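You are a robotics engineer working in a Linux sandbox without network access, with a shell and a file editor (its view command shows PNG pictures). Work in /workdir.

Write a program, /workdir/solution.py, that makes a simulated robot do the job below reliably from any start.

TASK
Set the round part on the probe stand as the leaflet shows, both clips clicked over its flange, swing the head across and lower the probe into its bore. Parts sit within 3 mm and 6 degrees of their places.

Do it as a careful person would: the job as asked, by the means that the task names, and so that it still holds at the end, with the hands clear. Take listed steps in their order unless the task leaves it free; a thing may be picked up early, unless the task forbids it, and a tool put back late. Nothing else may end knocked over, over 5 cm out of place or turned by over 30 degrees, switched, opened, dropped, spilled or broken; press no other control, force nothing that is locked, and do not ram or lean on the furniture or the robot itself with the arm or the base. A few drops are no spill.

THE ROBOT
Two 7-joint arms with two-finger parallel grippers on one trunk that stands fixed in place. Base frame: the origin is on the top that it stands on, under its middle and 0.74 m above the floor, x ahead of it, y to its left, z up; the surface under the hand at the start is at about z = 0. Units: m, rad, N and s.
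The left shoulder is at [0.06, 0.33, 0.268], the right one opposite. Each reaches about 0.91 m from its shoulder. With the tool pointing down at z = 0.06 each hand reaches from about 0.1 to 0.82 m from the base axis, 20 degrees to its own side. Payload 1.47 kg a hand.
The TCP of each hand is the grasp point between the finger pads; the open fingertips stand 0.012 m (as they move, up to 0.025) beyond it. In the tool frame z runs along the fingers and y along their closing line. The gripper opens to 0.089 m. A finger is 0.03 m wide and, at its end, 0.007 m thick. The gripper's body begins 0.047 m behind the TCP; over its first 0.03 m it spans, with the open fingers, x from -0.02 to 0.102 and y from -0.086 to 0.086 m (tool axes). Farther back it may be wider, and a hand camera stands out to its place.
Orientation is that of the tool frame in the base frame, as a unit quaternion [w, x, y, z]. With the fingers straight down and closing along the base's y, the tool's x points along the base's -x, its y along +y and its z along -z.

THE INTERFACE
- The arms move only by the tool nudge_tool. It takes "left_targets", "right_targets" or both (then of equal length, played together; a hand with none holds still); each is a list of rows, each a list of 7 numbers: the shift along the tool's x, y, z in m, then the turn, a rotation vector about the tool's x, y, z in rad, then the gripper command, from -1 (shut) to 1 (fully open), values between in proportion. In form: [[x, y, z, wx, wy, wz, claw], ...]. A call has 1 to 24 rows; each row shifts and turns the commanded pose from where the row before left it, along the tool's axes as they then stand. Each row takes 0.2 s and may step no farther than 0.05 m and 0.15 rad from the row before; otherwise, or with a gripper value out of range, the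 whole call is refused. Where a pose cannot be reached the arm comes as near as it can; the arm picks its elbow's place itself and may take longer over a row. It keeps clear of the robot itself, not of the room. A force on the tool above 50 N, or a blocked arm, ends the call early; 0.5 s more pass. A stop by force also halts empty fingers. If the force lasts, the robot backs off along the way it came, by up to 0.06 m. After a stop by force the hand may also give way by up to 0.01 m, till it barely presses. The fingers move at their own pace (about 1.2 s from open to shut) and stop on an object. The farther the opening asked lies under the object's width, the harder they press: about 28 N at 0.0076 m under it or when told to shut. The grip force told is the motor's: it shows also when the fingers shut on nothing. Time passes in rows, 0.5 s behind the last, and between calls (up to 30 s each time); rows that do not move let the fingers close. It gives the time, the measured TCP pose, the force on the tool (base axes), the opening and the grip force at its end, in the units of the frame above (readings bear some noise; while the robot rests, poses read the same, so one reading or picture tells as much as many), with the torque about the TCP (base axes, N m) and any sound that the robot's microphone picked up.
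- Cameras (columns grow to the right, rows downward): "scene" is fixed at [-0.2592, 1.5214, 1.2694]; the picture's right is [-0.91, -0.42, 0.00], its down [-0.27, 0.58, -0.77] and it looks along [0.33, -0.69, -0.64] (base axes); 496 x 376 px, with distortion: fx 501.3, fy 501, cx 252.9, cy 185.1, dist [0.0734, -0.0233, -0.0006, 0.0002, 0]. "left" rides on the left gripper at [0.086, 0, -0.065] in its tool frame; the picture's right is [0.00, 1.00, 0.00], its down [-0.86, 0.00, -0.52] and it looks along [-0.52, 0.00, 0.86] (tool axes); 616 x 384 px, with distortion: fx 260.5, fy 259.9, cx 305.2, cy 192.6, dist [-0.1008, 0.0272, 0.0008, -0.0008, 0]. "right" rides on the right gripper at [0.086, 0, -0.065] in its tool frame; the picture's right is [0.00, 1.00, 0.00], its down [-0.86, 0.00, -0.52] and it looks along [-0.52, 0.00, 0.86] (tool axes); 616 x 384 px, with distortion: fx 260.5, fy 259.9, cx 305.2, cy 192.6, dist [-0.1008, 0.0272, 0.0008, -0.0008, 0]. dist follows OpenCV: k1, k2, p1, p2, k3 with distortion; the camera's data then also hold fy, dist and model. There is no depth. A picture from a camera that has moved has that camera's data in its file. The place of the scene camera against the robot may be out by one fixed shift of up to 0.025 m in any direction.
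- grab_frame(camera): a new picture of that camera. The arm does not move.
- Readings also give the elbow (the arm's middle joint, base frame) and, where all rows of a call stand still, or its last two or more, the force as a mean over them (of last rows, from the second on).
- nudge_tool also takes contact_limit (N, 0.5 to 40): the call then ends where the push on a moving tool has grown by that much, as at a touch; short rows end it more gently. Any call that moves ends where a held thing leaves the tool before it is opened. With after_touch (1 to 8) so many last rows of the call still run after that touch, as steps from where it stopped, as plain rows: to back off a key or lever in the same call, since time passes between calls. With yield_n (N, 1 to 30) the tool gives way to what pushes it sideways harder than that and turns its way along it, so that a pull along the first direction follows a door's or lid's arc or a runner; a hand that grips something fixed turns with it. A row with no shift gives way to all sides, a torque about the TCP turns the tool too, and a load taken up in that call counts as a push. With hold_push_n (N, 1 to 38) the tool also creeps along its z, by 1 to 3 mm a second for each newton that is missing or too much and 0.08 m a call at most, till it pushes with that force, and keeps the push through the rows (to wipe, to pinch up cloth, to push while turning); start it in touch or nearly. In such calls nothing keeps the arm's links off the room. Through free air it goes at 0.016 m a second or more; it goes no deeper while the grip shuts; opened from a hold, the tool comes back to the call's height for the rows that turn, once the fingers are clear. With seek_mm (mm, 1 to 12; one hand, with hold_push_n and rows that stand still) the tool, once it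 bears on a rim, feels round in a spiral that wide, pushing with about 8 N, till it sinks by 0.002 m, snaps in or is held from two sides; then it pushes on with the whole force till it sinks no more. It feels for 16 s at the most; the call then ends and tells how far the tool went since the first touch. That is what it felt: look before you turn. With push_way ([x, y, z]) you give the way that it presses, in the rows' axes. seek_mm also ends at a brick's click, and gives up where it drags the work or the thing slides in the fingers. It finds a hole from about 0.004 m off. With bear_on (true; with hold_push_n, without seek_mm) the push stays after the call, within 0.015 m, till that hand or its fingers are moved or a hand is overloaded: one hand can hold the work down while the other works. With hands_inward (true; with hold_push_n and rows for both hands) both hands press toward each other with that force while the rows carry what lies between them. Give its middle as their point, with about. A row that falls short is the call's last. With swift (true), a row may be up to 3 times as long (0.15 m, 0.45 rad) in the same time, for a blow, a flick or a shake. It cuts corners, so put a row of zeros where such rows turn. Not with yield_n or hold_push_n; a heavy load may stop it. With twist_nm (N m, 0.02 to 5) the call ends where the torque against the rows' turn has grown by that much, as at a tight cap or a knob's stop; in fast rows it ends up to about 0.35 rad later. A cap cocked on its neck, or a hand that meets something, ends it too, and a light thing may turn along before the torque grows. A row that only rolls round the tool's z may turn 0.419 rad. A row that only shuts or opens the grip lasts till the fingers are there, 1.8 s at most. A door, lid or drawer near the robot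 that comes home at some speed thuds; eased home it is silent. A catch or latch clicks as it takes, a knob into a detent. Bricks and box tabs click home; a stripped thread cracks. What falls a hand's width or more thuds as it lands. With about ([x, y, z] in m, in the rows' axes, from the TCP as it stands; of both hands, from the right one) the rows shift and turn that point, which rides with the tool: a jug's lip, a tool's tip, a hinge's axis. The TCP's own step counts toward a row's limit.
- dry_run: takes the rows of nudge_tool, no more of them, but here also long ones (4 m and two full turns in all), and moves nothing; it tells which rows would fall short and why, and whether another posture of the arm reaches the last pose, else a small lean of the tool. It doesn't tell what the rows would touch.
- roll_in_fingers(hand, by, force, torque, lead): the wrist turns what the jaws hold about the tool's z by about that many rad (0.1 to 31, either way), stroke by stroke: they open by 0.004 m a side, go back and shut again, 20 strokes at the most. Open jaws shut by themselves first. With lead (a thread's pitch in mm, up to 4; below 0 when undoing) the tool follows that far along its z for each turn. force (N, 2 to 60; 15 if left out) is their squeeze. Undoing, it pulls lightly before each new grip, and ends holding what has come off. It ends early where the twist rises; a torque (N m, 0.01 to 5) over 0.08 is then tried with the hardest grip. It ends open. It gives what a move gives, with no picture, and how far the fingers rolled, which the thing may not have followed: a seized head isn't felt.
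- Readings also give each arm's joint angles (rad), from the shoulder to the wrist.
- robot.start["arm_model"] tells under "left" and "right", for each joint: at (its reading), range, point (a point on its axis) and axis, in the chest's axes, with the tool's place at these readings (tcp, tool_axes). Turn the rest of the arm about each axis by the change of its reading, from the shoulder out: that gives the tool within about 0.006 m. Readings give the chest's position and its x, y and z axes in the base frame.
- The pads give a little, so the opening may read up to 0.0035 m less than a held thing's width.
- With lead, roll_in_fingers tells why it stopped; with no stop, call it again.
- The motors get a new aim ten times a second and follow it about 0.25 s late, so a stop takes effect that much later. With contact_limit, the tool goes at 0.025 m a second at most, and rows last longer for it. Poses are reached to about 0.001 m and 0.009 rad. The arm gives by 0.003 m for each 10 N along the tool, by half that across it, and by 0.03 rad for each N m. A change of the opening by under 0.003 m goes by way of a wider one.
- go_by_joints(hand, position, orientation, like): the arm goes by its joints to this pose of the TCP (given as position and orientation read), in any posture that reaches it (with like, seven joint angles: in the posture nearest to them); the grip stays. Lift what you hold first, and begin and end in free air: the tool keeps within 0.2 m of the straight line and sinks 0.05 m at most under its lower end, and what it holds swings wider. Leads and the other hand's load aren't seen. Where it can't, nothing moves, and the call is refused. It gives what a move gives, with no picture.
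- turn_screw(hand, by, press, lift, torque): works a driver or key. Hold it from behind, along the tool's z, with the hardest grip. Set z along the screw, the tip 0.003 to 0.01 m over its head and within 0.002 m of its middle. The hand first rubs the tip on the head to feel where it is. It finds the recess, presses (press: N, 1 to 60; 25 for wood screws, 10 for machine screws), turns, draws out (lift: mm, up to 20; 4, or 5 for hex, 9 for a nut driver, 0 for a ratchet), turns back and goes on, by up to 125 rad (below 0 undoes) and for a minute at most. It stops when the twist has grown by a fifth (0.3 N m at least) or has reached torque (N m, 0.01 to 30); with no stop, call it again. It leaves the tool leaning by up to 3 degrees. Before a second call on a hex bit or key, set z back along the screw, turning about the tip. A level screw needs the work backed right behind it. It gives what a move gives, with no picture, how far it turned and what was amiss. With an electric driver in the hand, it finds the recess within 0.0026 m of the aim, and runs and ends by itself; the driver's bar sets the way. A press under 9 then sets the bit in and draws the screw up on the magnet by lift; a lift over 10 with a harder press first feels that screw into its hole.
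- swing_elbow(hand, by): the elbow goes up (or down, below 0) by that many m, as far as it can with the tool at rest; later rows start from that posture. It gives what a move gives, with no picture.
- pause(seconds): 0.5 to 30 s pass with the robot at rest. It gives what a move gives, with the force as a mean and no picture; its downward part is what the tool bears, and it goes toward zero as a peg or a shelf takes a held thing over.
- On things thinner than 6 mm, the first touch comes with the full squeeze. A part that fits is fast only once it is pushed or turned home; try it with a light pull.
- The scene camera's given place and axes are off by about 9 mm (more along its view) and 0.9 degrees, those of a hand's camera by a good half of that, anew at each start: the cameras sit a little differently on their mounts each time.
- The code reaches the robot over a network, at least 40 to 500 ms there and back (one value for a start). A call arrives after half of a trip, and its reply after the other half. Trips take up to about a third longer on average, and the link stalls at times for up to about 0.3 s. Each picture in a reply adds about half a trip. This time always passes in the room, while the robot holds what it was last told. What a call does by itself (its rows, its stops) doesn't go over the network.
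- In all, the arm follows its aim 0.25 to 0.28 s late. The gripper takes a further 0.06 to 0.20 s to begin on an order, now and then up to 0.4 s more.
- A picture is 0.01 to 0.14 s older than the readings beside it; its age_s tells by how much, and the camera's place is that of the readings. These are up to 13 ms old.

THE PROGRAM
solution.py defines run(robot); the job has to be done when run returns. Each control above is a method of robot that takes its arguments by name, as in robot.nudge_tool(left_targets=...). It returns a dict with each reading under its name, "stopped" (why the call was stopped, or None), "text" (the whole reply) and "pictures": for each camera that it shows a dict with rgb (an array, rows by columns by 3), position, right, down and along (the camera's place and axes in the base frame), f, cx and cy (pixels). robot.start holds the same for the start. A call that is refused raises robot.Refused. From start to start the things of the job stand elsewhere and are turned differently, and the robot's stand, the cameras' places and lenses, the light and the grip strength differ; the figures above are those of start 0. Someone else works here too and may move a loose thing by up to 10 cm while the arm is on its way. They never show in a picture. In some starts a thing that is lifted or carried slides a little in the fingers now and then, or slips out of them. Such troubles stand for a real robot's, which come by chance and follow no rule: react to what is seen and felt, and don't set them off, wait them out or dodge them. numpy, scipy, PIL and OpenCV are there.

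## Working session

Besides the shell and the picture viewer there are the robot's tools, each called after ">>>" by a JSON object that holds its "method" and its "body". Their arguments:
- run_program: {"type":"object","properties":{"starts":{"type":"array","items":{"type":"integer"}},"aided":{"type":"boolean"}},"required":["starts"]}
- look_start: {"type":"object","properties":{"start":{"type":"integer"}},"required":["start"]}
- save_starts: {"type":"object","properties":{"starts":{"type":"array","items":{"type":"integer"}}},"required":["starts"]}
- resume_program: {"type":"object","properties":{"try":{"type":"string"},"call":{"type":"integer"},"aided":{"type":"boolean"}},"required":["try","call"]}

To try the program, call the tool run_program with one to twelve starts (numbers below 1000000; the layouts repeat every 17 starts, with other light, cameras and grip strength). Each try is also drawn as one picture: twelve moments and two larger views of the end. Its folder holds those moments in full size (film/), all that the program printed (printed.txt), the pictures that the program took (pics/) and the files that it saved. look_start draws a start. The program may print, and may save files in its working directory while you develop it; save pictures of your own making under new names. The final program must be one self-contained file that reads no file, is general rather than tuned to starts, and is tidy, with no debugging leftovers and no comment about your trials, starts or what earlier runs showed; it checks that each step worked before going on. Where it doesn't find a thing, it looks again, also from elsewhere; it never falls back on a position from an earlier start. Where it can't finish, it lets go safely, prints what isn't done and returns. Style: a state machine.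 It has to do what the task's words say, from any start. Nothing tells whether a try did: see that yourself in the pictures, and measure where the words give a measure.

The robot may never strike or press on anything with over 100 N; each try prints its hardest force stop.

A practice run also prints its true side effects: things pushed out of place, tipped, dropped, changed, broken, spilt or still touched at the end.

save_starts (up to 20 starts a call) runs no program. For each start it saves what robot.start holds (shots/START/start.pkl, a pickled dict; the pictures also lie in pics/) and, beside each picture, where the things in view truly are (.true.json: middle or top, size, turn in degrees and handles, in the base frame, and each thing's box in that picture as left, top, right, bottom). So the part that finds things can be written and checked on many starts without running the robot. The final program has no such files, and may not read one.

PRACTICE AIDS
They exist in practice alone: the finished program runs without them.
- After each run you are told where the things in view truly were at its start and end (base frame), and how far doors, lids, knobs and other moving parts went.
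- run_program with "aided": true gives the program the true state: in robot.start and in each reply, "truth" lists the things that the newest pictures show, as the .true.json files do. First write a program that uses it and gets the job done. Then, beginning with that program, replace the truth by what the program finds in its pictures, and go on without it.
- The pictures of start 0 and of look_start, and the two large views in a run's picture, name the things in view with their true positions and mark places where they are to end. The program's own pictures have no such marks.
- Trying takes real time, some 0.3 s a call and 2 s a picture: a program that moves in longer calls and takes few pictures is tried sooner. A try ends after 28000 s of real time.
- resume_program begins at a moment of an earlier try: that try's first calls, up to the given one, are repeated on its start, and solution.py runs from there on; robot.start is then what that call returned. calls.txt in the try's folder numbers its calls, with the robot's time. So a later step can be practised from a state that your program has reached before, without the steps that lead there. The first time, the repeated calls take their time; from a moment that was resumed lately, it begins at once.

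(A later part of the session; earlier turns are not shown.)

```bash
cd /workdir; ls; wc -l src/*.py dev/*.py; cat src/a_geom.py src/b_arm.py
```

```text
__pycache__
dev
lay
lg
mk.sh
pics
runs
shots
solution.py
src
start0
t.py
   152 src/a_geom.py
   127 src/b_arm.py
   144 src/c_things.py
    86 src/d_world.py
   189 src/e_motion.py
   296 src/f_vision.py
    58 src/g_lookout.py
   126 src/h_grasp.py
   112 src/i_fitter.py
   199 src/j_job.py
    57 dev/ba.py
    31 dev/bench.py
     9 dev/bench0.py
    26 dev/collect1.py
    34 dev/collect2.py
    37 dev/dbg.py
    30 dev/hook.py
    38 dev/kin0.py
    88 dev/lib0.py
    34 dev/load.py
    23 dev/maps.py
    18 dev/meas.py
    17 dev/mklay.py
    16 dev/mos.py
    25 dev/off.py
    12 dev/phys1.py
    43 dev/physlib.py
    51 dev/plan0.py
    21 dev/plan1.py
    19 dev/recal.py
     5 dev/show.py
    37 dev/trace.py
    13 dev/truths.py
    19 dev/view.py
    21 dev/why.py
    16 dev/x.py
  2229 total
"""Mount the round part on the probe stand, clip it, swing the head across and lower the probe.

Units are m, rad, N and s.  A pose is a 4 x 4 matrix; unless named otherwise it is in the base frame.
"""
import contextlib
import copy
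import itertools
from dataclasses import dataclass
from functools import cache, cached_property

import cv2
import numpy as np
from scipy import ndimage
from scipy.linalg import block_diag
from scipy.sparse import csgraph
from scipy.spatial.transform import Rotation

MM = 0.001
DEG = np.pi / 180
UP = np.array([0.0, 0.0, 1.0])


class Setback(Exception):
    """A step did not work out; the state machine may try it again."""


class NoWay(Setback):
    """The arm cannot get to a pose; another one may do."""


# ---------------------------------------------------------------- poses

def turn(axis, angle):
    """Pose(s) turned about the axis 0, 1 or 2."""
    angle = np.asarray(angle, float)
    i, j = (axis + 1) % 3, (axis + 2) % 3
    out = np.tile(np.eye(4), angle.shape + (1, 1))
    out[..., i, i] = out[..., j, j] = np.cos(angle)
    out[..., j, i] = np.sin(angle)
    out[..., i, j] = -np.sin(angle)
    return out


def shift(*offset):
    """Pose(s) shifted by three numbers or by vector(s)."""
    offset = np.asarray(offset[0] if len(offset) == 1 else offset, float)
    out = np.tile(np.eye(4), offset.shape[:-1] + (1, 1))
    out[..., :3, 3] = offset
    return out


def motion(step):
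    """Pose(s) from six numbers: a shift and a rotation vector."""
    step = np.array(step, float)
    out = shift(step[..., :3])
    out[..., :3, :3] = Rotation.from_rotvec(step[..., 3:].reshape(-1, 3)).as_matrix().reshape(step.shape[:-1] + (3, 3))
    return out


def inverse(pose):
    return np.linalg.inv(pose)


def difference(start, end):
    """The six numbers that lead from one pose to another, in the first one's axes."""
    step = inverse(start) @ end
    return np.concatenate([step[:3, 3], Rotation.from_matrix(step[:3, :3]).as_rotvec()])


def apply(pose, points):
    """Points (M x 3) carried by one pose (gives M x 3) or by N poses (gives N x M x 3)."""
    points = np.asarray(points, float)
    if points.ndim == 1:
        return pose[..., :3, :3] @ points + pose[..., :3, 3]
    return points @ np.swapaxes(pose[..., :3, :3], -1, -2) + pose[..., None, :3, 3]


def length(vectors):
    return np.sqrt(np.square(vectors).sum(-1))


def wrap(angle):
    return (angle + np.pi) % (2 * np.pi) - np.pi


def heading(vector):
    return np.arctan2(vector[..., 1], vector[..., 0])


def ramp(values, zero, one):
    return np.clip((values - zero) / (one - zero), 0, 1)


def circle(radius, z=0.0, count=32):
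    angles = np.arange(count) * 2 * np.pi / count
    return np.stack([radius * np.cos(angles), radius * np.sin(angles), np.full(count, z)], 1)


# ---------------------------------------------------------------- shapes

class Box:
    """A box between two corners (given in mm)."""

    def __init__(self, low, high, colour=None):
        self.low, self.high, self.colour = np.array(low) * MM, np.array(high) * MM, colour
        self.vertices = np.array(list(itertools.product(*zip(self.low, self.high))))

    def distance(self, points):
        beyond = np.maximum(self.low - points, points - self.high)
        return length(np.maximum(beyond, 0)) + np.minimum(beyond.max(-1), 0)


class Round:
    """An upright cylinder or cone between two heights (given in mm)."""

    def __init__(self, heights, radii, colour=None, at=(0, 0)):
        self.heights, self.radii = np.array(heights) * MM, np.broadcast_to(radii, 2) * MM
        self.at, self.colour = np.array([*at, 0]) * MM, colour
        self.vertices = np.vstack([circle(r, z) for r, z in zip(self.radii, self.heights)]) + self.at

    def distance(self, points):
        z = points[..., 2]
        out = length(points[..., :2] - self.at[:2]) - np.interp(z, self.heights, self.radii)
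        over = np.maximum(self.heights[0] - z, z - self.heights[1])
        return np.hypot(np.maximum(out, 0), np.maximum(over, 0)) + np.minimum(np.maximum(out, over), 0)


class Shape:
    """A rigid body made of convex pieces."""

    def __init__(self, *pieces):
        self.pieces = pieces
        self.vertices = np.vstack([piece.vertices for piece in pieces])
        self.middle = (self.vertices.min(0) + self.vertices.max(0)) / 2
        self.reach = length(self.vertices - self.middle).max()
        self.core = np.vstack([0.4 * p.vertices[::len(p.vertices) // 8] + 0.6 * p.vertices.mean(0) for p in pieces])

    def distance(self, pose, points, horizon):
        """Distance of points (M x 3) from the body; those well beyond the horizon read as the horizon."""
        out = np.full(len(points), horizon)
        near = np.square(points - apply(pose, self.middle)).sum(-1) < (self.reach + horizon) ** 2
        if near.any():
            local = apply(inverse(pose), points[near])
            out[near] = np.min([piece.distance(local) for piece in self.pieces], 0)
        return out


def spheres(*chains):
    """Rows of centre and radius from chains of (from, to, radius, count), given in mm."""
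    return np.array([[*centre, radius] for start, end, radius, count in chains
                     for centre in np.linspace(start, end, count)]) * MM


# ---------------------------------------------------------------- the robot's build

FULL_GAP = 0.0888
PAD_HALF_WIDTH, PAD_LENGTH, PAD_THICKNESS = 0.015, 0.038, 0.007
UPPER_ARM, FOREARM, WRIST = (0.0525, 0, 0.293), (-0.0775, 0, 0.3425), (-0.076, 0, 0.247)
HAND_BODY = spheres(((14, -42, -57), (14, 42, -57), 14, 5), ((-14, -42, -57), (-14, 42, -57), 14, 5),
                    ((0, -24, -85), (0, 24, -85), 32, 3), ((0, -16, -120), (0, 16, -120), 36, 2),
                    ((-45, 0, -90), (-45, 0, -106), 20, 2), ((92, 0, -78), (92, 0, -78), 23, 1),
                    ((70, 0, -100), (50, 0, -113), 12, 2))
LINKS = {1: spheres(((0, 10, 0), (0, -75, 0), 47, 3), ((0, -80, 50), (0, -75, 105), 42, 2),
                    ((0, -35, 120), (0, 0, 125), 45, 2), ((0, 0, 165), (0, 0, 200), 45, 2)),
         2: spheres(((-35, -12, -60), (0, -35, 0), 45, 3)),
         3: spheres(((0, 10, 0), (0, 80, 0), 43, 3), ((-25, 75, 35), (-70, 65, 100), 40, 3),
                    ((-77, 20, 120), (-77, 0, 185), 40, 3)),
         4: spheres(((0, 10, -135), (0, 60, -85), 35, 3), ((0, 65, -45), (0, 65, 0), 34, 2)),
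         5: spheres(((0, 25, 0), (0, -40, 0), 37, 3), ((-38, -20, 0), (-38, -20, 35), 36, 2),
                    ((-76, 0, -3), (-76, 0, 95), 40, 4))}
PEDESTAL = Shape(Round((0, 12), 64), Round((12, 270), (46, 52)), Box((-85, -25, 10), (-40, 25, 50)))
MAST = Shape(Round((0, 110), 52), Box((-145, -35, 85), (85, 35, 125)), Box((-70, -20, 120), (20, 20, 330)),
             Box((-120, -20, 330), (-30, 20, 540)), Box((-180, -20, 540), (-80, 20, 800)))


def fingertip(gap):
    """How far the fingertips stand beyond the TCP: the fingers swing on parallel links."""
    return np.sqrt(0.055 ** 2 - (gap / 2 - 0.0089) ** 2) - 0.030


def finger_spheres(gap, fine=False):
    """Both fingers with their knuckles; the fine model follows the pads to about a millimetre."""
    y, z = gap / 2 / MM, fingertip(gap) / MM
    chains = [((-7, y + 11, z - 43), (7, y + 11, z - 43), 10, 2),
              ((0, y + 26, z - 58), (0, 50 + 0.62 * y, z - 72), 13, 2)]
    if fine:
        chains += [((-12, y + 3.5, z - back), (12, y + 3.5, z - back), 3.5, 7) for back in (3.5, 8, 13, 19, 26, 33)]
        chains += [((-14, y + out, z - 1), (14, y + out, z - 1), 1, 7) for out in (1, 6)]
        chains += [((x, y + 9, z - 9), (x, y + 9, z - 30), 4, 4) for x in (-5, 5)]
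    else:
        chains += [((x, y + 5, z - 7), (x, y + 5, z - 27), 9, 3) for x in (-8, 8)]
    one = spheres(*chains)
    return np.vstack([one, one * [1, -1, 1, 1]])


def hand_spheres(gap):
    return np.vstack([HAND_BODY, finger_spheres(gap)])


class Kinematics:
    """One arm: seven joints that turn in turn about z and y when it stands straight up."""

    def __init__(self, model, chest):
        self.shoulder = np.array(model["point"][0]) + chest
        self.sense = np.where(np.arange(7) % 2, 1, np.sign(model["axis"][0][2]))
        self.low, self.high = np.array(model["range"]).T
        self.base = shift(self.shoulder * [1, 1, 0])
        self.owner = np.concatenate([np.full(len(s), joint) for joint, s in LINKS.items()])

    def frames(self, joints):
        """The frames of the first six links and of the tool (N x 7 x 4 x 4)."""
        joints = np.atleast_2d(joints) * self.sense
        offsets = {0: self.shoulder, 2: UPPER_ARM, 4: FOREARM, 6: WRIST}
        frame, out = np.eye(4), []
        for j in range(7):
            step = turn(1 if j % 2 else 2, joints[:, j] + (np.pi if j == 6 else 0))
            if j == 2:
                frame = frame @ step @ shift(offsets[j])
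            else:
                frame = frame @ shift(offsets[j]) @ step if j in offsets else frame @ step
            out.append(frame)
        return np.stack(out, 1)

    def postures(self, pose, last=np.linspace(-2.9, 2.9, 88)):
        """The postures that reach a tool pose, for a row of angles of the last joint."""
        hand = pose @ turn(2, np.pi - last * self.sense[6])
        to_wrist = apply(hand, -np.array(WRIST)) - self.shoulder
        hand, hinge = hand[:, :3, :3], hand[:, :3, 1]
        upper, fore = length(UPPER_ARM), length(FOREARM)
        straight = np.arctan2(UPPER_ARM[0], UPPER_ARM[2]) - np.arctan2(FOREARM[0], FOREARM[2])
        found = []
        with np.errstate(invalid="ignore"):
            elbow = straight + np.arccos((length(to_wrist) ** 2 - upper ** 2 - fore ** 2) / (2 * upper * fore))
            unbend = turn(1, -elbow)[:, :3, :3]
            local = unbend @ UPPER_ARM + FOREARM
            flat = to_wrist - (to_wrist * hinge).sum(1, keepdims=True) * hinge
            span = length(flat)[:, None]
            cosine = local[:, 2:] / span
            for side in (1, -1):
                z = (cosine * flat + side * np.sqrt(1 - cosine ** 2) * np.cross(hinge, flat)) / span
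                x = (to_wrist - local[:, 2:] * z) / local[:, :1]
                forearm = np.stack([x, np.cross(z, x), z], 2)
                arm, wrist = forearm @ unbend, forearm.transpose(0, 2, 1) @ hand
                for way in (1, -1):
                    found.append(np.stack([
                        heading(way * arm[:, :, 2]), way * np.arccos(np.clip(arm[:, 2, 2], -1, 1)),
                        np.arctan2(way * arm[:, 2, 1], -way * arm[:, 2, 0]), elbow,
                        np.arctan2(-wrist[:, 0, 1], wrist[:, 1, 1]), np.arctan2(-wrist[:, 2, 0], wrist[:, 2, 2]),
                        last * self.sense[6]], 1) * self.sense)
            found = np.concatenate(found)
            return found[self.slack(found) > 0.02]

    def slack(self, joints):
        """How far the joints are from the nearest end of their ranges."""
        return np.minimum(joints - self.low, self.high - joints).min(-1)

    def link_spheres(self, frames):
        """Centres (N x M x 3) and radii of the spheres that fill the links."""
        centres = np.concatenate([apply(frames[:, joint], s[:, :3]) for joint, s in LINKS.items()], 1)
        return centres, np.concatenate([s[:, 3] for s in LINKS.values()])

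    def self_room(self, frames, hand):
        """Room to spare between the outer end of the arm and its own pedestal and upper links.

        The controller keeps a berth of its own, a smaller one for the fingers and what they hold.
        """
        centres, radii = self.link_spheres(frames)
        centres = np.concatenate([centres, apply(frames[:, 6], hand[:, :3])], 1)
        radii = np.concatenate([radii, hand[:, 3]])
        owner = np.concatenate([self.owner, np.full(len(hand), 6)])
        outer = owner >= 4
        berth = np.concatenate([np.full(len(self.owner), 0.028), np.where(hand[:, 2] > -0.03, 0.014, 0.024)])
        room = PEDESTAL.pieces[1].distance(centres[:, outer] - self.base[:3, 3])
        room = (room - (radii + berth)[outer]).min(1)
        for first, second in ((owner <= 2, outer), (owner == 3, owner == 6)):
            a, b = centres[:, first], centres[:, second]
            square = (a * a).sum(-1)[:, :, None] + (b * b).sum(-1)[:, None] - 2 * a @ b.transpose(0, 2, 1)
            room = np.minimum(room, (np.sqrt(square) - radii[first, None] - radii[second]).min((1, 2)) - 0.03)
        return room
```

```bash
cd /workdir; cat src/c_things.py src/d_world.py
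```

```text
# ---------------------------------------------------------------- the things of the job

@dataclass(eq=False)
class Kind:
    """What a thing of the job looks like and where the fingers take it.  Its z axis is its own upright."""
    name: str
    shape: Shape
    hint: dict = None       # colour: points round the anchor that show it, however the thing is turned
    samples: dict = None    # colour: points of the thing's own frame that show it
    marks: tuple = ()       # flat circles that show from above
    anchor: float = 0.0     # height of a point on the axis; things that may lie any way have one
    waist: Round = None     # the piece that the fingers take
    wing: Shape = None      # what stands out beyond the waist
    is_round: bool = False
    count: int = 1

    @property
    def width(self):
        return 2 * self.waist.radii[0]


@dataclass(eq=False)
class Thing:
    kind: Kind
    pose: np.ndarray
    quality: float = 1.0    # how well it fitted the pictures
    troubles: int = 0       # how often it could not be moved as planned

    @property
    def middle(self):
        return apply(self.pose, self.kind.shape.middle)

    def distance(self, points, horizon=0.08):
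        return self.kind.shape.distance(self.pose, points, horizon)

    @property
    def is_upright(self):
        return self.pose[2, 2] > np.cos(15 * DEG)

    def overlaps(self, other):
        return (other.distance(apply(self.pose, self.kind.shape.core)) < 0).any()


def rings(*rows):
    """Points on circles given as (radius in mm, height in mm, count)."""
    return np.vstack([circle(radius * MM, z * MM, count) for radius, z, count in rows])


def lattice(xs, ys, zs):
    return np.array(list(itertools.product(xs, ys, zs))) * MM


def ball(radius):
    """A middle and six points round it, at a radius in mm."""
    return np.vstack([np.zeros(3), np.eye(3), -np.eye(3)]) * radius * MM


def mark(radius, z, colour, at=(0, 0)):
    return Round((z, z), radius, colour, at)


STAGE_TOP, RECESS_FLOOR, PEG_LENGTH = 0.040, 0.035, 0.012
PIN_HOLES = ((35.6, 0), (-25.2, 25.2), (-25.2, -25.2))
SOCKETS = ((0, 50), (0, -50))
HOLDER_HOLES = ((-29.5, -46), (-29.5, 0), (-29.5, 46), (36.4, -30), (36.4, 30))

STAND = Kind(
    "stand",
    Shape(Box((-54, -66, 20), (54, 66, 40)), Box((-67, -76, 0), (80, 76, 20)), Box((80, -68, 0), (110, 68, 20)),
          Box((110, -55, 0), (140, 55, 20)), Box((140, -42, 0), (166, 42, 20)), Round((20, 36), 32, at=(122, 0)),
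          Round((36, 237), 24, at=(122, 0)), Round((113, 128), 30, at=(122, 0))),
    hint={"pale": rings((13, 35, 8)), "slate": rings((42, 40, 12))},
    samples={"pale": np.vstack([rings((18, 35, 8)), lattice([72], [-62, -35, 35, 62], [20])]),
             "slate": np.vstack([lattice([-48, 48], [-45, -20, 20, 45], [40]), lattice([-25, 25], [-60, 60], [40])]),
             "dark": np.array([(*at, 40) for at in PIN_HOLES + SOCKETS]) * MM},
    marks=(mark(22, 34.8, "pale"), mark(27, 40, "dark"), *(mark(4.6, 40, "dark", at) for at in PIN_HOLES),
           *(mark(6.65, 40, "pale", at) for at in SOCKETS), *(mark(4.4, 40, "dark", at) for at in SOCKETS),
           *(mark(3, 40, "pale", at) for at in itertools.product((-45, 45), (-57, 57)))))

COLUMN = shift(0.122, 0, 0)
HEAD = Kind(
    "head",
    Shape(Box((-27, -27, 176), (27, 27, 228)), Box((-13, 25, 186), (13, 100, 218)),
          Box((-68, 96, 175), (22, 148, 226)), Round((137, 176), 25, at=(-42, 122)),
          Round((135, 176), 9, at=(0, 122)), Round((112, 135), 3, at=(0, 122)), Round((226, 256), 15, at=(0, 122))))

HOLDER = Kind(
    "holder", Shape(Box((-52, -65, 0), (52, 65, 20), "dark")),
    hint={"dark": rings((20, 20, 6), (45, 20, 12)), "table": rings((95, 0, 12))},
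    samples={"dark": lattice([-47, 0, 47], [-60, -20, 20, 60], [20]),
             "table": np.vstack([lattice([-60, 60], [-45, 0, 45], [10]), lattice([-35, 0, 35], [-73, 73], [10])]),
             "pit": np.array([(*at, 20) for at in HOLDER_HOLES]) * MM},
    marks=tuple(mark(5, 20, "dark", at) for at in HOLDER_HOLES))

GLASS_RING = Round((0, 14), 26, "dark")
GLASS_LOOK = {"dark": rings((24.2, 13, 16)), "glass": rings((8, 14, 4), (17, 14, 8)), "light": rings((36, 7, 8))}
GLASS = Kind("glass insert", Shape(GLASS_RING), GLASS_LOOK, GLASS_LOOK, marks=(mark(22.3, 14, "light"),),
             waist=GLASS_RING, is_round=True)

FLANGE, BOSS = Round((0, 8), 29), Round((8, 24), 18.3, "pale")
PART_LOOK = {"pale": rings((25.5, 8, 12), (14, 24, 8)), "dull": rings((36, 4, 12))}
PART = Kind("round part", Shape(FLANGE, mark(29, 8, "pale"), BOSS), PART_LOOK, PART_LOOK,
            marks=(mark(18.3, 24, "pale"), mark(10, 24, "dark")), waist=BOSS, wing=Shape(FLANGE), is_round=True)

PIN_BODY = Round((12, 30), 6, "brass")
PIN = Kind("centring pin", Shape(Round((0, 12), 4, "brass"), PIN_BODY, Round((30, 37), (6, 3.5), "brass")),
           hint={"brass": ball(4)},
           samples={"brass": rings((2.5, 1.5, 4), (2.5, 7, 3), (4.5, 14, 5), (4.5, 21, 5), (4.5, 29, 5), (2, 35.5, 4))},
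           anchor=0.021, waist=PIN_BODY, is_round=True, count=3)

TONGUE, CAP = Box((-6, -6, 30), (27, 6, 33), "red"), Round((33, 48), 8, "red")
CLIP = Kind("clip", Shape(Round((0, 12), 4, "steel"), Round((12, 30), 6.25, "steel"), TONGUE, CAP),
            hint={"red": ball(6)},
            samples={"red": np.vstack([rings((6.5, 35, 6), (6.5, 46.5, 6)), lattice([13, 19, 25], [-4.5, 4.5], [31.5])]),
                     "other": rings((2.5, 1.5, 3), (2.5, 7, 3), (4.5, 14, 4), (4.5, 22, 4))},
            anchor=0.040, waist=CAP, wing=Shape(TONGUE), count=2)


@dataclass(eq=False)
class Seat:
    """A place for a thing to go, straight down."""
    name: str
    kind: Kind
    pose: np.ndarray
    depth: float = 0.0      # how far above its place the thing may meet a rim
    drop: float = 0.0       # how much of that depth it may slide down by itself
    any_spin: bool = True
    clicks: bool = False
    thing: Thing = None     # what has been seen to sit in it


def leaflet(stand):
    """The seats on the stand, in the order in which the leaflet fills them."""
    def on_stage(at, z):
        return stand @ shift(at[0] * MM, at[1] * MM, z)

    floor = STAGE_TOP - PEG_LENGTH
    return [Seat("the glass insert", GLASS, on_stage((0, 0), RECESS_FLOOR), STAGE_TOP - RECESS_FLOOR),
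            *(Seat(f"centring pin {k + 1}", PIN, on_stage(at, floor), PEG_LENGTH, 6 * MM) for k, at in enumerate(PIN_HOLES)),
            Seat("the round part", PART, on_stage((0, 0), RECESS_FLOOR + 0.014), 0.016),
            *(Seat(f"the {side} clip", CLIP, on_stage(at, floor) @ turn(2, heading(-np.array(at))), PEG_LENGTH, any_spin=False, clicks=True)
              for side, at in zip(("left", "right"), SOCKETS))]


# ---------------------------------------------------------------- the known world

class Clutter:
    """Whatever else stands on the table, as heights over a grid; what has not been seen counts as full."""

    CELL, CORNER, CELLS = 0.006, np.array([-0.24, -0.3, 0.0]), (176, 236, 62)
    TALLEST = 0.276         # of the leaflets
    KIT_HEIGHT = 0.084      # of the parts and fixtures of other jobs
    STEEPEST = 2.2          # slope of a leaflet, which leans away from the robot

    def __init__(self):
        self.ground = self.CORNER + self.CELL * np.moveaxis(np.indices(self.CELLS[:2] + (1,))[..., 0], 0, -1)
        self.heights = np.full(self.CELLS[:2], self.TALLEST)
        self.rebuild()

    def carve(self, picture):
        """Whatever lies on a line of sight to bare table is empty."""
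        bare = (picture.colours["table"] > 0.5).astype(np.uint8)
        bare = cv2.dilate(cv2.erode(bare, np.ones((5, 5))), np.ones((3, 3)))
        for z in np.concatenate([np.arange(0, 8), np.arange(8, self.TALLEST / self.CELL, 2)]) * self.CELL:
            higher = self.heights > z
            pixels = (picture.project(self.ground[higher] + z * UP) + 0.5).clip(0, picture.camera.size - 1).astype(int)
            self.heights[higher] = np.where(bare[pixels[:, 1], pixels[:, 0]], z, self.heights[higher])

    def make_room(self, thing):
        """A thing that is known by its shape is no clutter."""
        near = thing.distance((self.ground + 5 * MM * UP).reshape(-1, 3)) < 0.016
        self.heights[near.reshape(self.heights.shape)] = 0

    def leaflet_faces(self, heights):
        """Heights that cover the leaflets.  Their ends overhang, so each rises from its foot whatever shows under it."""
        tall = ndimage.binary_opening((heights > 2 * self.KIT_HEIGHT) & (self.ground[..., 0] > 0.25), np.ones((9, 9)))
        foot = ndimage.binary_dilation(tall, np.ones((1, 3)), 25, mask=heights > 0)
        foot = ndimage.binary_dilation(foot, np.ones((3, 3)), 8, mask=heights > 0)
        faces = np.zeros_like(heights)
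        for behind in range(36):
            faces[behind:][foot[:len(foot) - behind]] = self.STEEPEST * (behind + 2) * self.CELL
        return ndimage.maximum_filter1d(faces, 5).clip(0, self.TALLEST)

    def rebuild(self):
        """Work out the distances anew.  Low, narrow strips are tape; narrow slits come from green in drawings."""
        heights = np.where(self.heights > 0.015, self.heights, ndimage.grey_opening(self.heights, (3, 3)))
        heights = ndimage.grey_closing(heights, (5, 5))
        heights = np.maximum(np.minimum(heights, self.KIT_HEIGHT), self.leaflet_faces(heights))
        free = np.arange(self.CELLS[2]) * self.CELL >= heights[..., None] - MM
        self.field = (ndimage.distance_transform_edt(free) * self.CELL - 3 * MM).astype(np.float32)

    def distance(self, points):
        return ndimage.map_coordinates(self.field, ((points - self.CORNER) / self.CELL).T, order=1, mode="nearest")


class World:
    """The table, the things whose places are known, and the clutter."""

    def __init__(self, base):
        self.things = [Thing(Kind("mast", MAST), np.eye(4)), Thing(Kind("pedestal", PEDESTAL), base)]
        self.clutter = Clutter()

    def update_clutter(self, pictures):
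        for picture in pictures:
            self.clutter.carve(picture)
        for thing in self.things:
            self.clutter.make_room(thing)
        self.clutter.rebuild()

    def altered(self, without=(), added=()):
        """The same world with some things taken out or put in."""
        other = copy.copy(self)
        other.things = [thing for thing in self.things if thing not in without] + list(added)
        return other

    def distance(self, points, horizon=0.09):
        """Distance of points (... x 3) from everything that stands on the table."""
        flat = points.reshape(-1, 3)
        out = self.clutter.distance(flat)
        low, high = flat.min(0, initial=9), flat.max(0, initial=-9)
        for thing in self.things:
            if length(thing.middle - thing.middle.clip(low, high)) < thing.kind.shape.reach + horizon:
                out = np.minimum(out, thing.distance(flat, horizon))
        return out.reshape(points.shape[:-1])

    def clearance(self, centres, radii, floor=0.0):
        """The least room round each set of spheres (... x M), the table at the floor's height included."""
        return (np.minimum(self.distance(centres, radii.max() + 0.04), centres[..., 2] - floor) - radii).min(-1)
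```

```bash
cd /workdir; cat src/e_motion.py src/h_grasp.py
```

```text
# ---------------------------------------------------------------- moving

class Arm:
    """One arm as the interface offers it."""

    def __init__(self, robot, side):
        self.robot, self.side, self.reply = robot, side, robot.start
        self.kinematics = Kinematics(robot.start["arm_model"][side], robot.start["chest position"])
        self.aim, self.opening = self.pose, FULL_GAP

    def reading(self, name):
        return np.array(self.reply[f"{self.side}_{name}"])

    @property
    def pose(self):
        pose = shift(self.reading("position"))
        pose[:3, :3] = Rotation.from_quat(np.roll(self.reading("orientation"), -1)).as_matrix()
        return pose

    @property
    def joints(self):
        return self.reading("joint angles")

    @property
    def gap(self):
        return float(self.reading("finger_gap"))

    def jump(self, joints):
        """Go to a posture by the joints; tells whether the controller took the move."""
        pose = self.kinematics.frames(joints)[0, 6]
        try:
            self.reply = self.robot.go_by_joints(
                hand=self.side, position=pose[:3, 3].tolist(), like=joints.tolist(),
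                orientation=np.roll(Rotation.from_matrix(pose[:3, :3]).as_quat(), 1).tolist())
        except self.robot.Refused:
            return False
        self.aim = pose
        if self.reply["stopped"]:
            self.aim = self.pose
            raise Setback(f"the arm stopped on its way ({self.reply['stopped']})")
        return True

    def nudge(self, steps, **options):
        """Play up to 24 rows; tells whether they ran to their end."""
        claw = min(2 * self.opening / FULL_GAP - 1, 1.0)
        rows = [[*map(float, step), float(claw)] for step in steps]
        self.reply = self.robot.nudge_tool(**{f"{self.side}_targets": rows}, **options)
        for step in steps:
            self.aim = self.aim @ motion(step)
        ended_early = self.reply["stopped"] or "out of reach" in self.reply["text"]
        if ended_early or options.keys() - {"contact_limit"}:
            self.aim = self.pose
        return not ended_early

    def slide(self, pose, pace=0.015, **options):
        """Go straight to a pose by at most pace a row, slowing down toward it; tells whether it was reached."""
        whole = difference(self.aim, pose)
        count = int(2 * max(length(whole[:3]) / pace, length(whole[3:]) / min(6 * pace, 0.14))) + 2
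        stations = motion(whole * (1 - np.linspace(1, 0, count + 1)[:, None] ** 2))
        steps = list(map(difference, stations, stations[1:]))
        return all(self.nudge(steps[k:k + 24], **options) for k in range(0, count, 24))

    def grip(self, opening):
        self.opening = opening
        self.nudge(np.zeros((1, 6)))


class Pilot:
    """Takes the arm through the known world without touching anything."""

    BERTH = 0.014

    def __init__(self, arm, world):
        self.arm, self.kinematics, self.world = arm, arm.kinematics, world
        self.random = np.random.default_rng(0)

    def link_room(self, frames, hand):
        """Room that the links have to spare, against the world and against the robot itself."""
        centres, radii = self.kinematics.link_spheres(frames)
        outer = self.kinematics.owner > 1
        room = self.world.clearance(centres[:, outer], radii[outer]) - 0.012
        own = self.kinematics.self_room(frames, hand)
        return np.minimum(room, np.minimum(5 * own, own + 1.5 * self.BERTH))

    def room(self, joints, hand):
        frames = self.kinematics.frames(joints)
        hand_room = self.world.clearance(apply(frames[:, 6], hand[:, :3]), hand[:, 3], floor=0.035)
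        return np.minimum(hand_room, self.link_room(frames, hand))

    def is_natural(self, joints):
        """Postures with the elbow up and not far back: only these does the controller take as they are given."""
        return ((np.abs(joints[:, 2]) < 1.7) & (joints[:, 1] > -0.9) & (joints[:, 1] < 1.2)
                & (self.kinematics.slack(joints) > 0.04))

    def postures(self, pose, hand):
        """The postures that reach a pose with the links clear, and how awkward each is."""
        joints = self.kinematics.postures(pose)
        joints = joints[self.is_natural(joints)]
        if len(joints) == 0:
            return joints, np.zeros(0)
        frames = self.kinematics.frames(joints)
        room = self.link_room(frames, hand)
        cost = (2 * (0.565 - frames[:, 2, 2, 3]) + 0.004 / (np.clip(room, 0, 0.04) + 0.004)
                + 0.08 / np.minimum(self.kinematics.slack(joints), 0.5) + 0.1 * joints[:, 2] ** 2
                + 0.04 / (np.minimum(np.abs(joints[:, 5]), 0.5) + 0.02) + 0.6 * ramp(np.abs(joints[:, 4]), 1.2, 2.2) - 0.3)
        return joints[room > 0], cost[room > 0]

    def posture(self, poses, hand):
        """The best posture at the first pose from which the arm can slide through the others: (cost, joints) or None."""
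        onward = totals = None
        for pose in poses[::-1]:
            joints, costs = self.postures(pose, hand)
            if len(joints) == 0:
                return None
            costs = costs / len(poses)
            if onward is not None:
                change = np.abs(joints[:, None] - onward).max(2)
                costs += (totals + np.where(change < 0.6, change / len(poses), np.inf)).min(1)
            onward, totals = joints, costs
        totals += 0.02 * np.square(onward - self.arm.joints).sum(1)
        return (totals.min(), onward[totals.argmin()]) if np.isfinite(totals.min()) else None

    def is_free(self, start, end, hand, ends):
        """Whether a leg keeps its berth; near the two ends of the whole route it need have no more than they."""
        joints = np.linspace(start, end, int(np.abs(start - end).max() / 0.04) + 3)
        near_ends = self.room(ends, hand) - 0.003 + 0.04 * np.abs(joints[:, None] - ends).max(2)
        return (self.room(joints, hand) > np.minimum(near_ends.min(1), self.BERTH)).all()

    def ways_out(self, joints):
        """Postures like this one with the tool drawn back, upward or both."""
        pose, found = self.kinematics.frames(joints)[0, 6], [joints]
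        for back, up in ((0.05, 0), (0.1, 0), (0, 0.06), (0.06, 0.06), (0, 0.15), (0.1, 0.12), (0, 0.28), (0.1, 0.22)):
            options = self.kinematics.postures(shift(0, 0, up) @ pose @ shift(0, 0, -back))
            if len(options) and pose[2, 3] + up < 0.45:
                found.append(options[np.square(options - joints).sum(1).argmin()])
        return np.array(found)

    def route(self, goal, hand):
        """Postures that lead to the goal, from a roadmap whose legs are checked as they are needed."""
        ends = np.array([self.arm.joints, goal])
        if self.is_free(*ends, hand, ends):
            return [goal]
        first, last = self.ways_out(ends[0]), self.ways_out(goal)
        for spread in (0.2, 0.4, 0.8):
            along = self.random.uniform(-0.4, 1.4, (600, 1)).clip(0, 1)
            nodes = self.random.choice(first, 600) * (1 - along) + self.random.choice(last, 600) * along
            nodes += self.random.normal(size=nodes.shape) * self.random.uniform(0.1, 1, along.shape) * spread
            nodes = np.vstack([first[1:], last[1:], nodes])
            nodes = nodes[self.is_natural(nodes) & (self.kinematics.frames(nodes)[:, 6, 2, 3] < 0.55)]
            nodes = np.vstack([ends, nodes[self.room(nodes, hand) > 1.3 * self.BERTH][:90]])
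            change, tools = np.abs(nodes[:, None] - nodes), self.kinematics.frames(nodes)[:, 6, :3]
            legs = (1 + change.max(2) + 0.2 * change.max(2) ** 2 + 0.3 * change.sum(2)
                    + length(tools[:, None, :, 2] - tools[:, :, 2]) + 4 * length(tools[:, None, :, 3] - tools[:, :, 3]))
            checked = set()
            for _ in range(500):
                costs, onward = csgraph.dijkstra(legs, indices=1, return_predecessors=True)
                if not np.isfinite(costs[0]):
                    break
                path = [0]
                while path[-1] != 1:
                    path.append(onward[path[-1]])
                for leg in zip(path, path[1:]):
                    if leg not in checked and not self.is_free(*nodes[list(leg)], hand, ends):
                        legs[leg] = legs[leg[::-1]] = 0
                        break
                    checked.add(leg)
                else:
                    return list(nodes[path[1:]])
        raise NoWay("no clear way for the arm")

    def travel(self, goal, hand):
        """Go to a posture leg by leg, each checked again from where the arm truly is."""
        ends, stops = np.array([self.arm.joints, goal]), self.route(goal, hand)
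        for _ in range(24):
            tool = self.kinematics.frames(np.linspace(self.arm.joints, stops[0], 21))[:, 6, :3, 3]
            strays = length(tool - np.linspace(tool[0], tool[-1], 21)).max() > 0.14
            if strays or tool[:, 2].min() < min(tool[0, 2], tool[-1, 2]) - 0.03 or not self.arm.jump(stops[0]):
                if np.abs(self.arm.joints - stops[0]).max() < 0.15:
                    break
                stops.insert(0, (self.arm.joints + stops[0]) / 2)
                continue
            stops.pop(0)
            if not stops:
                return
            if not self.is_free(self.arm.joints, stops[0], hand, ends):
                ends[0], stops = self.arm.joints, self.route(goal, hand)
        raise NoWay("the arm does not keep to its route")


# ---------------------------------------------------------------- choosing grips

SPINS = np.arange(24) * 15 * DEG
HOVER = 0.045


@cache
def holds_on(kind):
    """Tool poses in a thing's frame that pinch its waist (spins x holds), and how unsure each hold is."""
    tilts, across, along = (grid.ravel() for grid in np.meshgrid(
        np.arange(-9, 10), np.arange(-24, 25, 3) * MM, np.arange(-12, 20, 1.5) * MM, indexing="ij"))
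    tip, (low, high) = fingertip(kind.width), kind.waist.heights
    poses = (shift(0, 0, (low + high) / 2) @ turn(1, np.pi + tilts * 10 * DEG)
             @ shift(np.stack([across, 0 * across, along - tip], 1)))
    line = apply(inverse(poses), np.linspace(low + MM, high - MM, 30)[:, None] * UP)
    inside = np.minimum(PAD_HALF_WIDTH - np.abs(line[..., 0]), tip - line[..., 2])
    bite = np.sqrt(ramp(inside, 0.5 * MM, 5 * MM)).mean(1) * (high - low - 2 * MM)
    costs = (7 * MM / np.maximum(bite, MM)) ** 2 + 0.3 * (across / PAD_HALF_WIDTH) ** 2
    keep = bite > 3 * MM
    return turn(2, SPINS)[:, None] @ poses[keep], costs[keep]


def squared_up(thing):
    """A round thing's pose spun about its axis so that its y lies level."""
    if not thing.kind.is_round or thing.is_upright:
        return thing.pose
    return thing.pose @ turn(2, heading(thing.pose[2, :2]))


@dataclass
class Access:
    """One way for the hand to come to a thing or to its seat."""
    grip: np.ndarray        # the tool's pose there
    lift: np.ndarray        # the straight way from there into free air
    joints: np.ndarray      # the posture at the end of that way
    opening: float
    hold: np.ndarray        # the tool's pose in the thing's frame


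class Accesses:
    """All the ways to have the fingers on a thing at one pose, with a cost for each spin and hold.

    The fingertips are checked for all of them at once, the hand and the arm only for those that come into question.
    A thing that may drop into its seat is held higher by as much as keeps the fingertips off the rim.
    """

    def __init__(self, pilot, world, kind, pose, holds, play, slants=(0,), drop=0.0):
        self.pilot, self.slants, self.opening, self.examined = pilot, slants, kind.width + 2 * play, set()
        self.world = world.altered(added=[Thing(Kind("wing", kind.wing), pose)] if kind.wing else [])
        self.opened, self.shut = finger_spheres(self.opening, fine=True), finger_spheres(kind.width, fine=True)
        self.holds, self.tilts = holds, np.round(np.arcsin(holds[0, :, 2, 0].clip(-1, 1)), 2)
        self.grips, self.lifts = pose @ self.holds, np.zeros(self.holds.shape[:2] + (3,))
        tips = self.shut[(self.shut[:, 3] < 2 * MM) & (np.abs(self.shut[:, 0]) > 0.013)]
        raised = np.clip(pose[2, 3] + PEG_LENGTH + 3 * MM - self.lowest(tips), 0, drop)
        self.grips[..., 2, 3] += raised
        above_table = np.minimum(self.lowest(tips), self.lowest(HAND_BODY) - 5 * MM)
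        self.room = self.room_left(self.grips, np.minimum(above_table, 0.02), ((tips, MM),))
        self.costs = 0.3 * (np.arccos(-self.grips[..., 2, 2].clip(-1, 1)) / (45 * DEG)) ** 2 + 100 * raised
        self.costs += self.tightness(self.room)

    @staticmethod
    def tightness(room):
        return np.where(room > 0, 1.2 * MM / (np.abs(room) + 0.4 * MM), np.inf)

    def lowest(self, part):
        return (self.grips[..., 2, :3] @ part[:, :3].T - part[:, 3]).min(-1) + self.grips[..., 2, 3]

    def room_left(self, grips, room, parts):
        """What is left of the room once some more parts of the hand, each with its berth, have been checked."""
        room = room.copy()
        for part, berth in parts:
            left = room > 0
            room[left] = np.minimum(room[left], self.world.clearance(apply(grips[left], part[:, :3]), part[:, 3]) - berth)
        return room

    def examine(self, group):
        """Check the whole hand and its way in for the holds of one spin and tilt."""
        grips = self.grips[group]
        room = self.room_left(grips, self.room[group], ((HAND_BODY, 5 * MM), (self.opened, MM), (self.shut, MM)))
        lifts, best = np.zeros((len(grips), 3)), np.zeros(len(grips))
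        for slant in self.slants:
            lift = (1 - slant) * UP - slant * grips[0, :3, 2]
            lift, left = HOVER * lift / length(lift), np.where(best < 0.8 * room, room, 0)
            for share, berth in ((1, 8 * MM), (0.6, 5 * MM), (0.25, 5 * MM)):
                left = self.room_left(shift(share * lift) @ grips, left, ((HAND_BODY, berth), (self.opened, MM)))
            lifts[left > best], best = lift, np.maximum(left, best)
        self.lifts[group] = lifts
        self.costs[group] += self.tightness(best) - self.tightness(self.room[group])

    def checked(self, spin, hold):
        """The access, if all has been checked for it; otherwise one more check is made, which may raise its cost."""
        tilt = self.tilts[hold]
        group = spin, (self.tilts == tilt) & np.isfinite(self.costs[spin])
        if (spin, tilt, "hand") not in self.examined:
            self.examined.add((spin, tilt, "hand"))
            return self.examine(group)
        grip, lift = self.grips[spin, hold], self.lifts[spin, hold]
        posture = self.pilot.posture([shift(lift) @ grip, grip], hand_spheres(self.opening))
        if posture and (spin, tilt, "arm") in self.examined:
            return Access(grip, lift, posture[1], self.opening, self.holds[spin, hold])
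        self.examined.add((spin, tilt, "arm"))
        self.costs[group] += max(posture[0] - 0.5, 0) if posture else np.inf
        return None

    def best(self):
        """The cheapest access, if there is any."""
        while np.isfinite(self.costs.min()):
            access = self.checked(*np.unravel_index(self.costs.argmin(), self.costs.shape))
            if access:
                return access
        return None


def best_transfer(kind, picks, puts, any_spin, limit):
    """The cheapest pair of accesses with one hold, as (cost, pick, put); None if there is none under the limit."""
    while True:
        totals = picks.costs + (puts.costs.min(0) if any_spin else puts.costs) + holds_on(kind)[1]
        spin, hold = np.unravel_index(totals.argmin(), totals.shape)
        if not totals[spin, hold] < limit:
            return None
        pick = picks.checked(spin, hold)
        put = pick and puts.checked(puts.costs[:, hold].argmin() if any_spin else spin, hold)
        if put:
            return totals[spin, hold], pick, put
```

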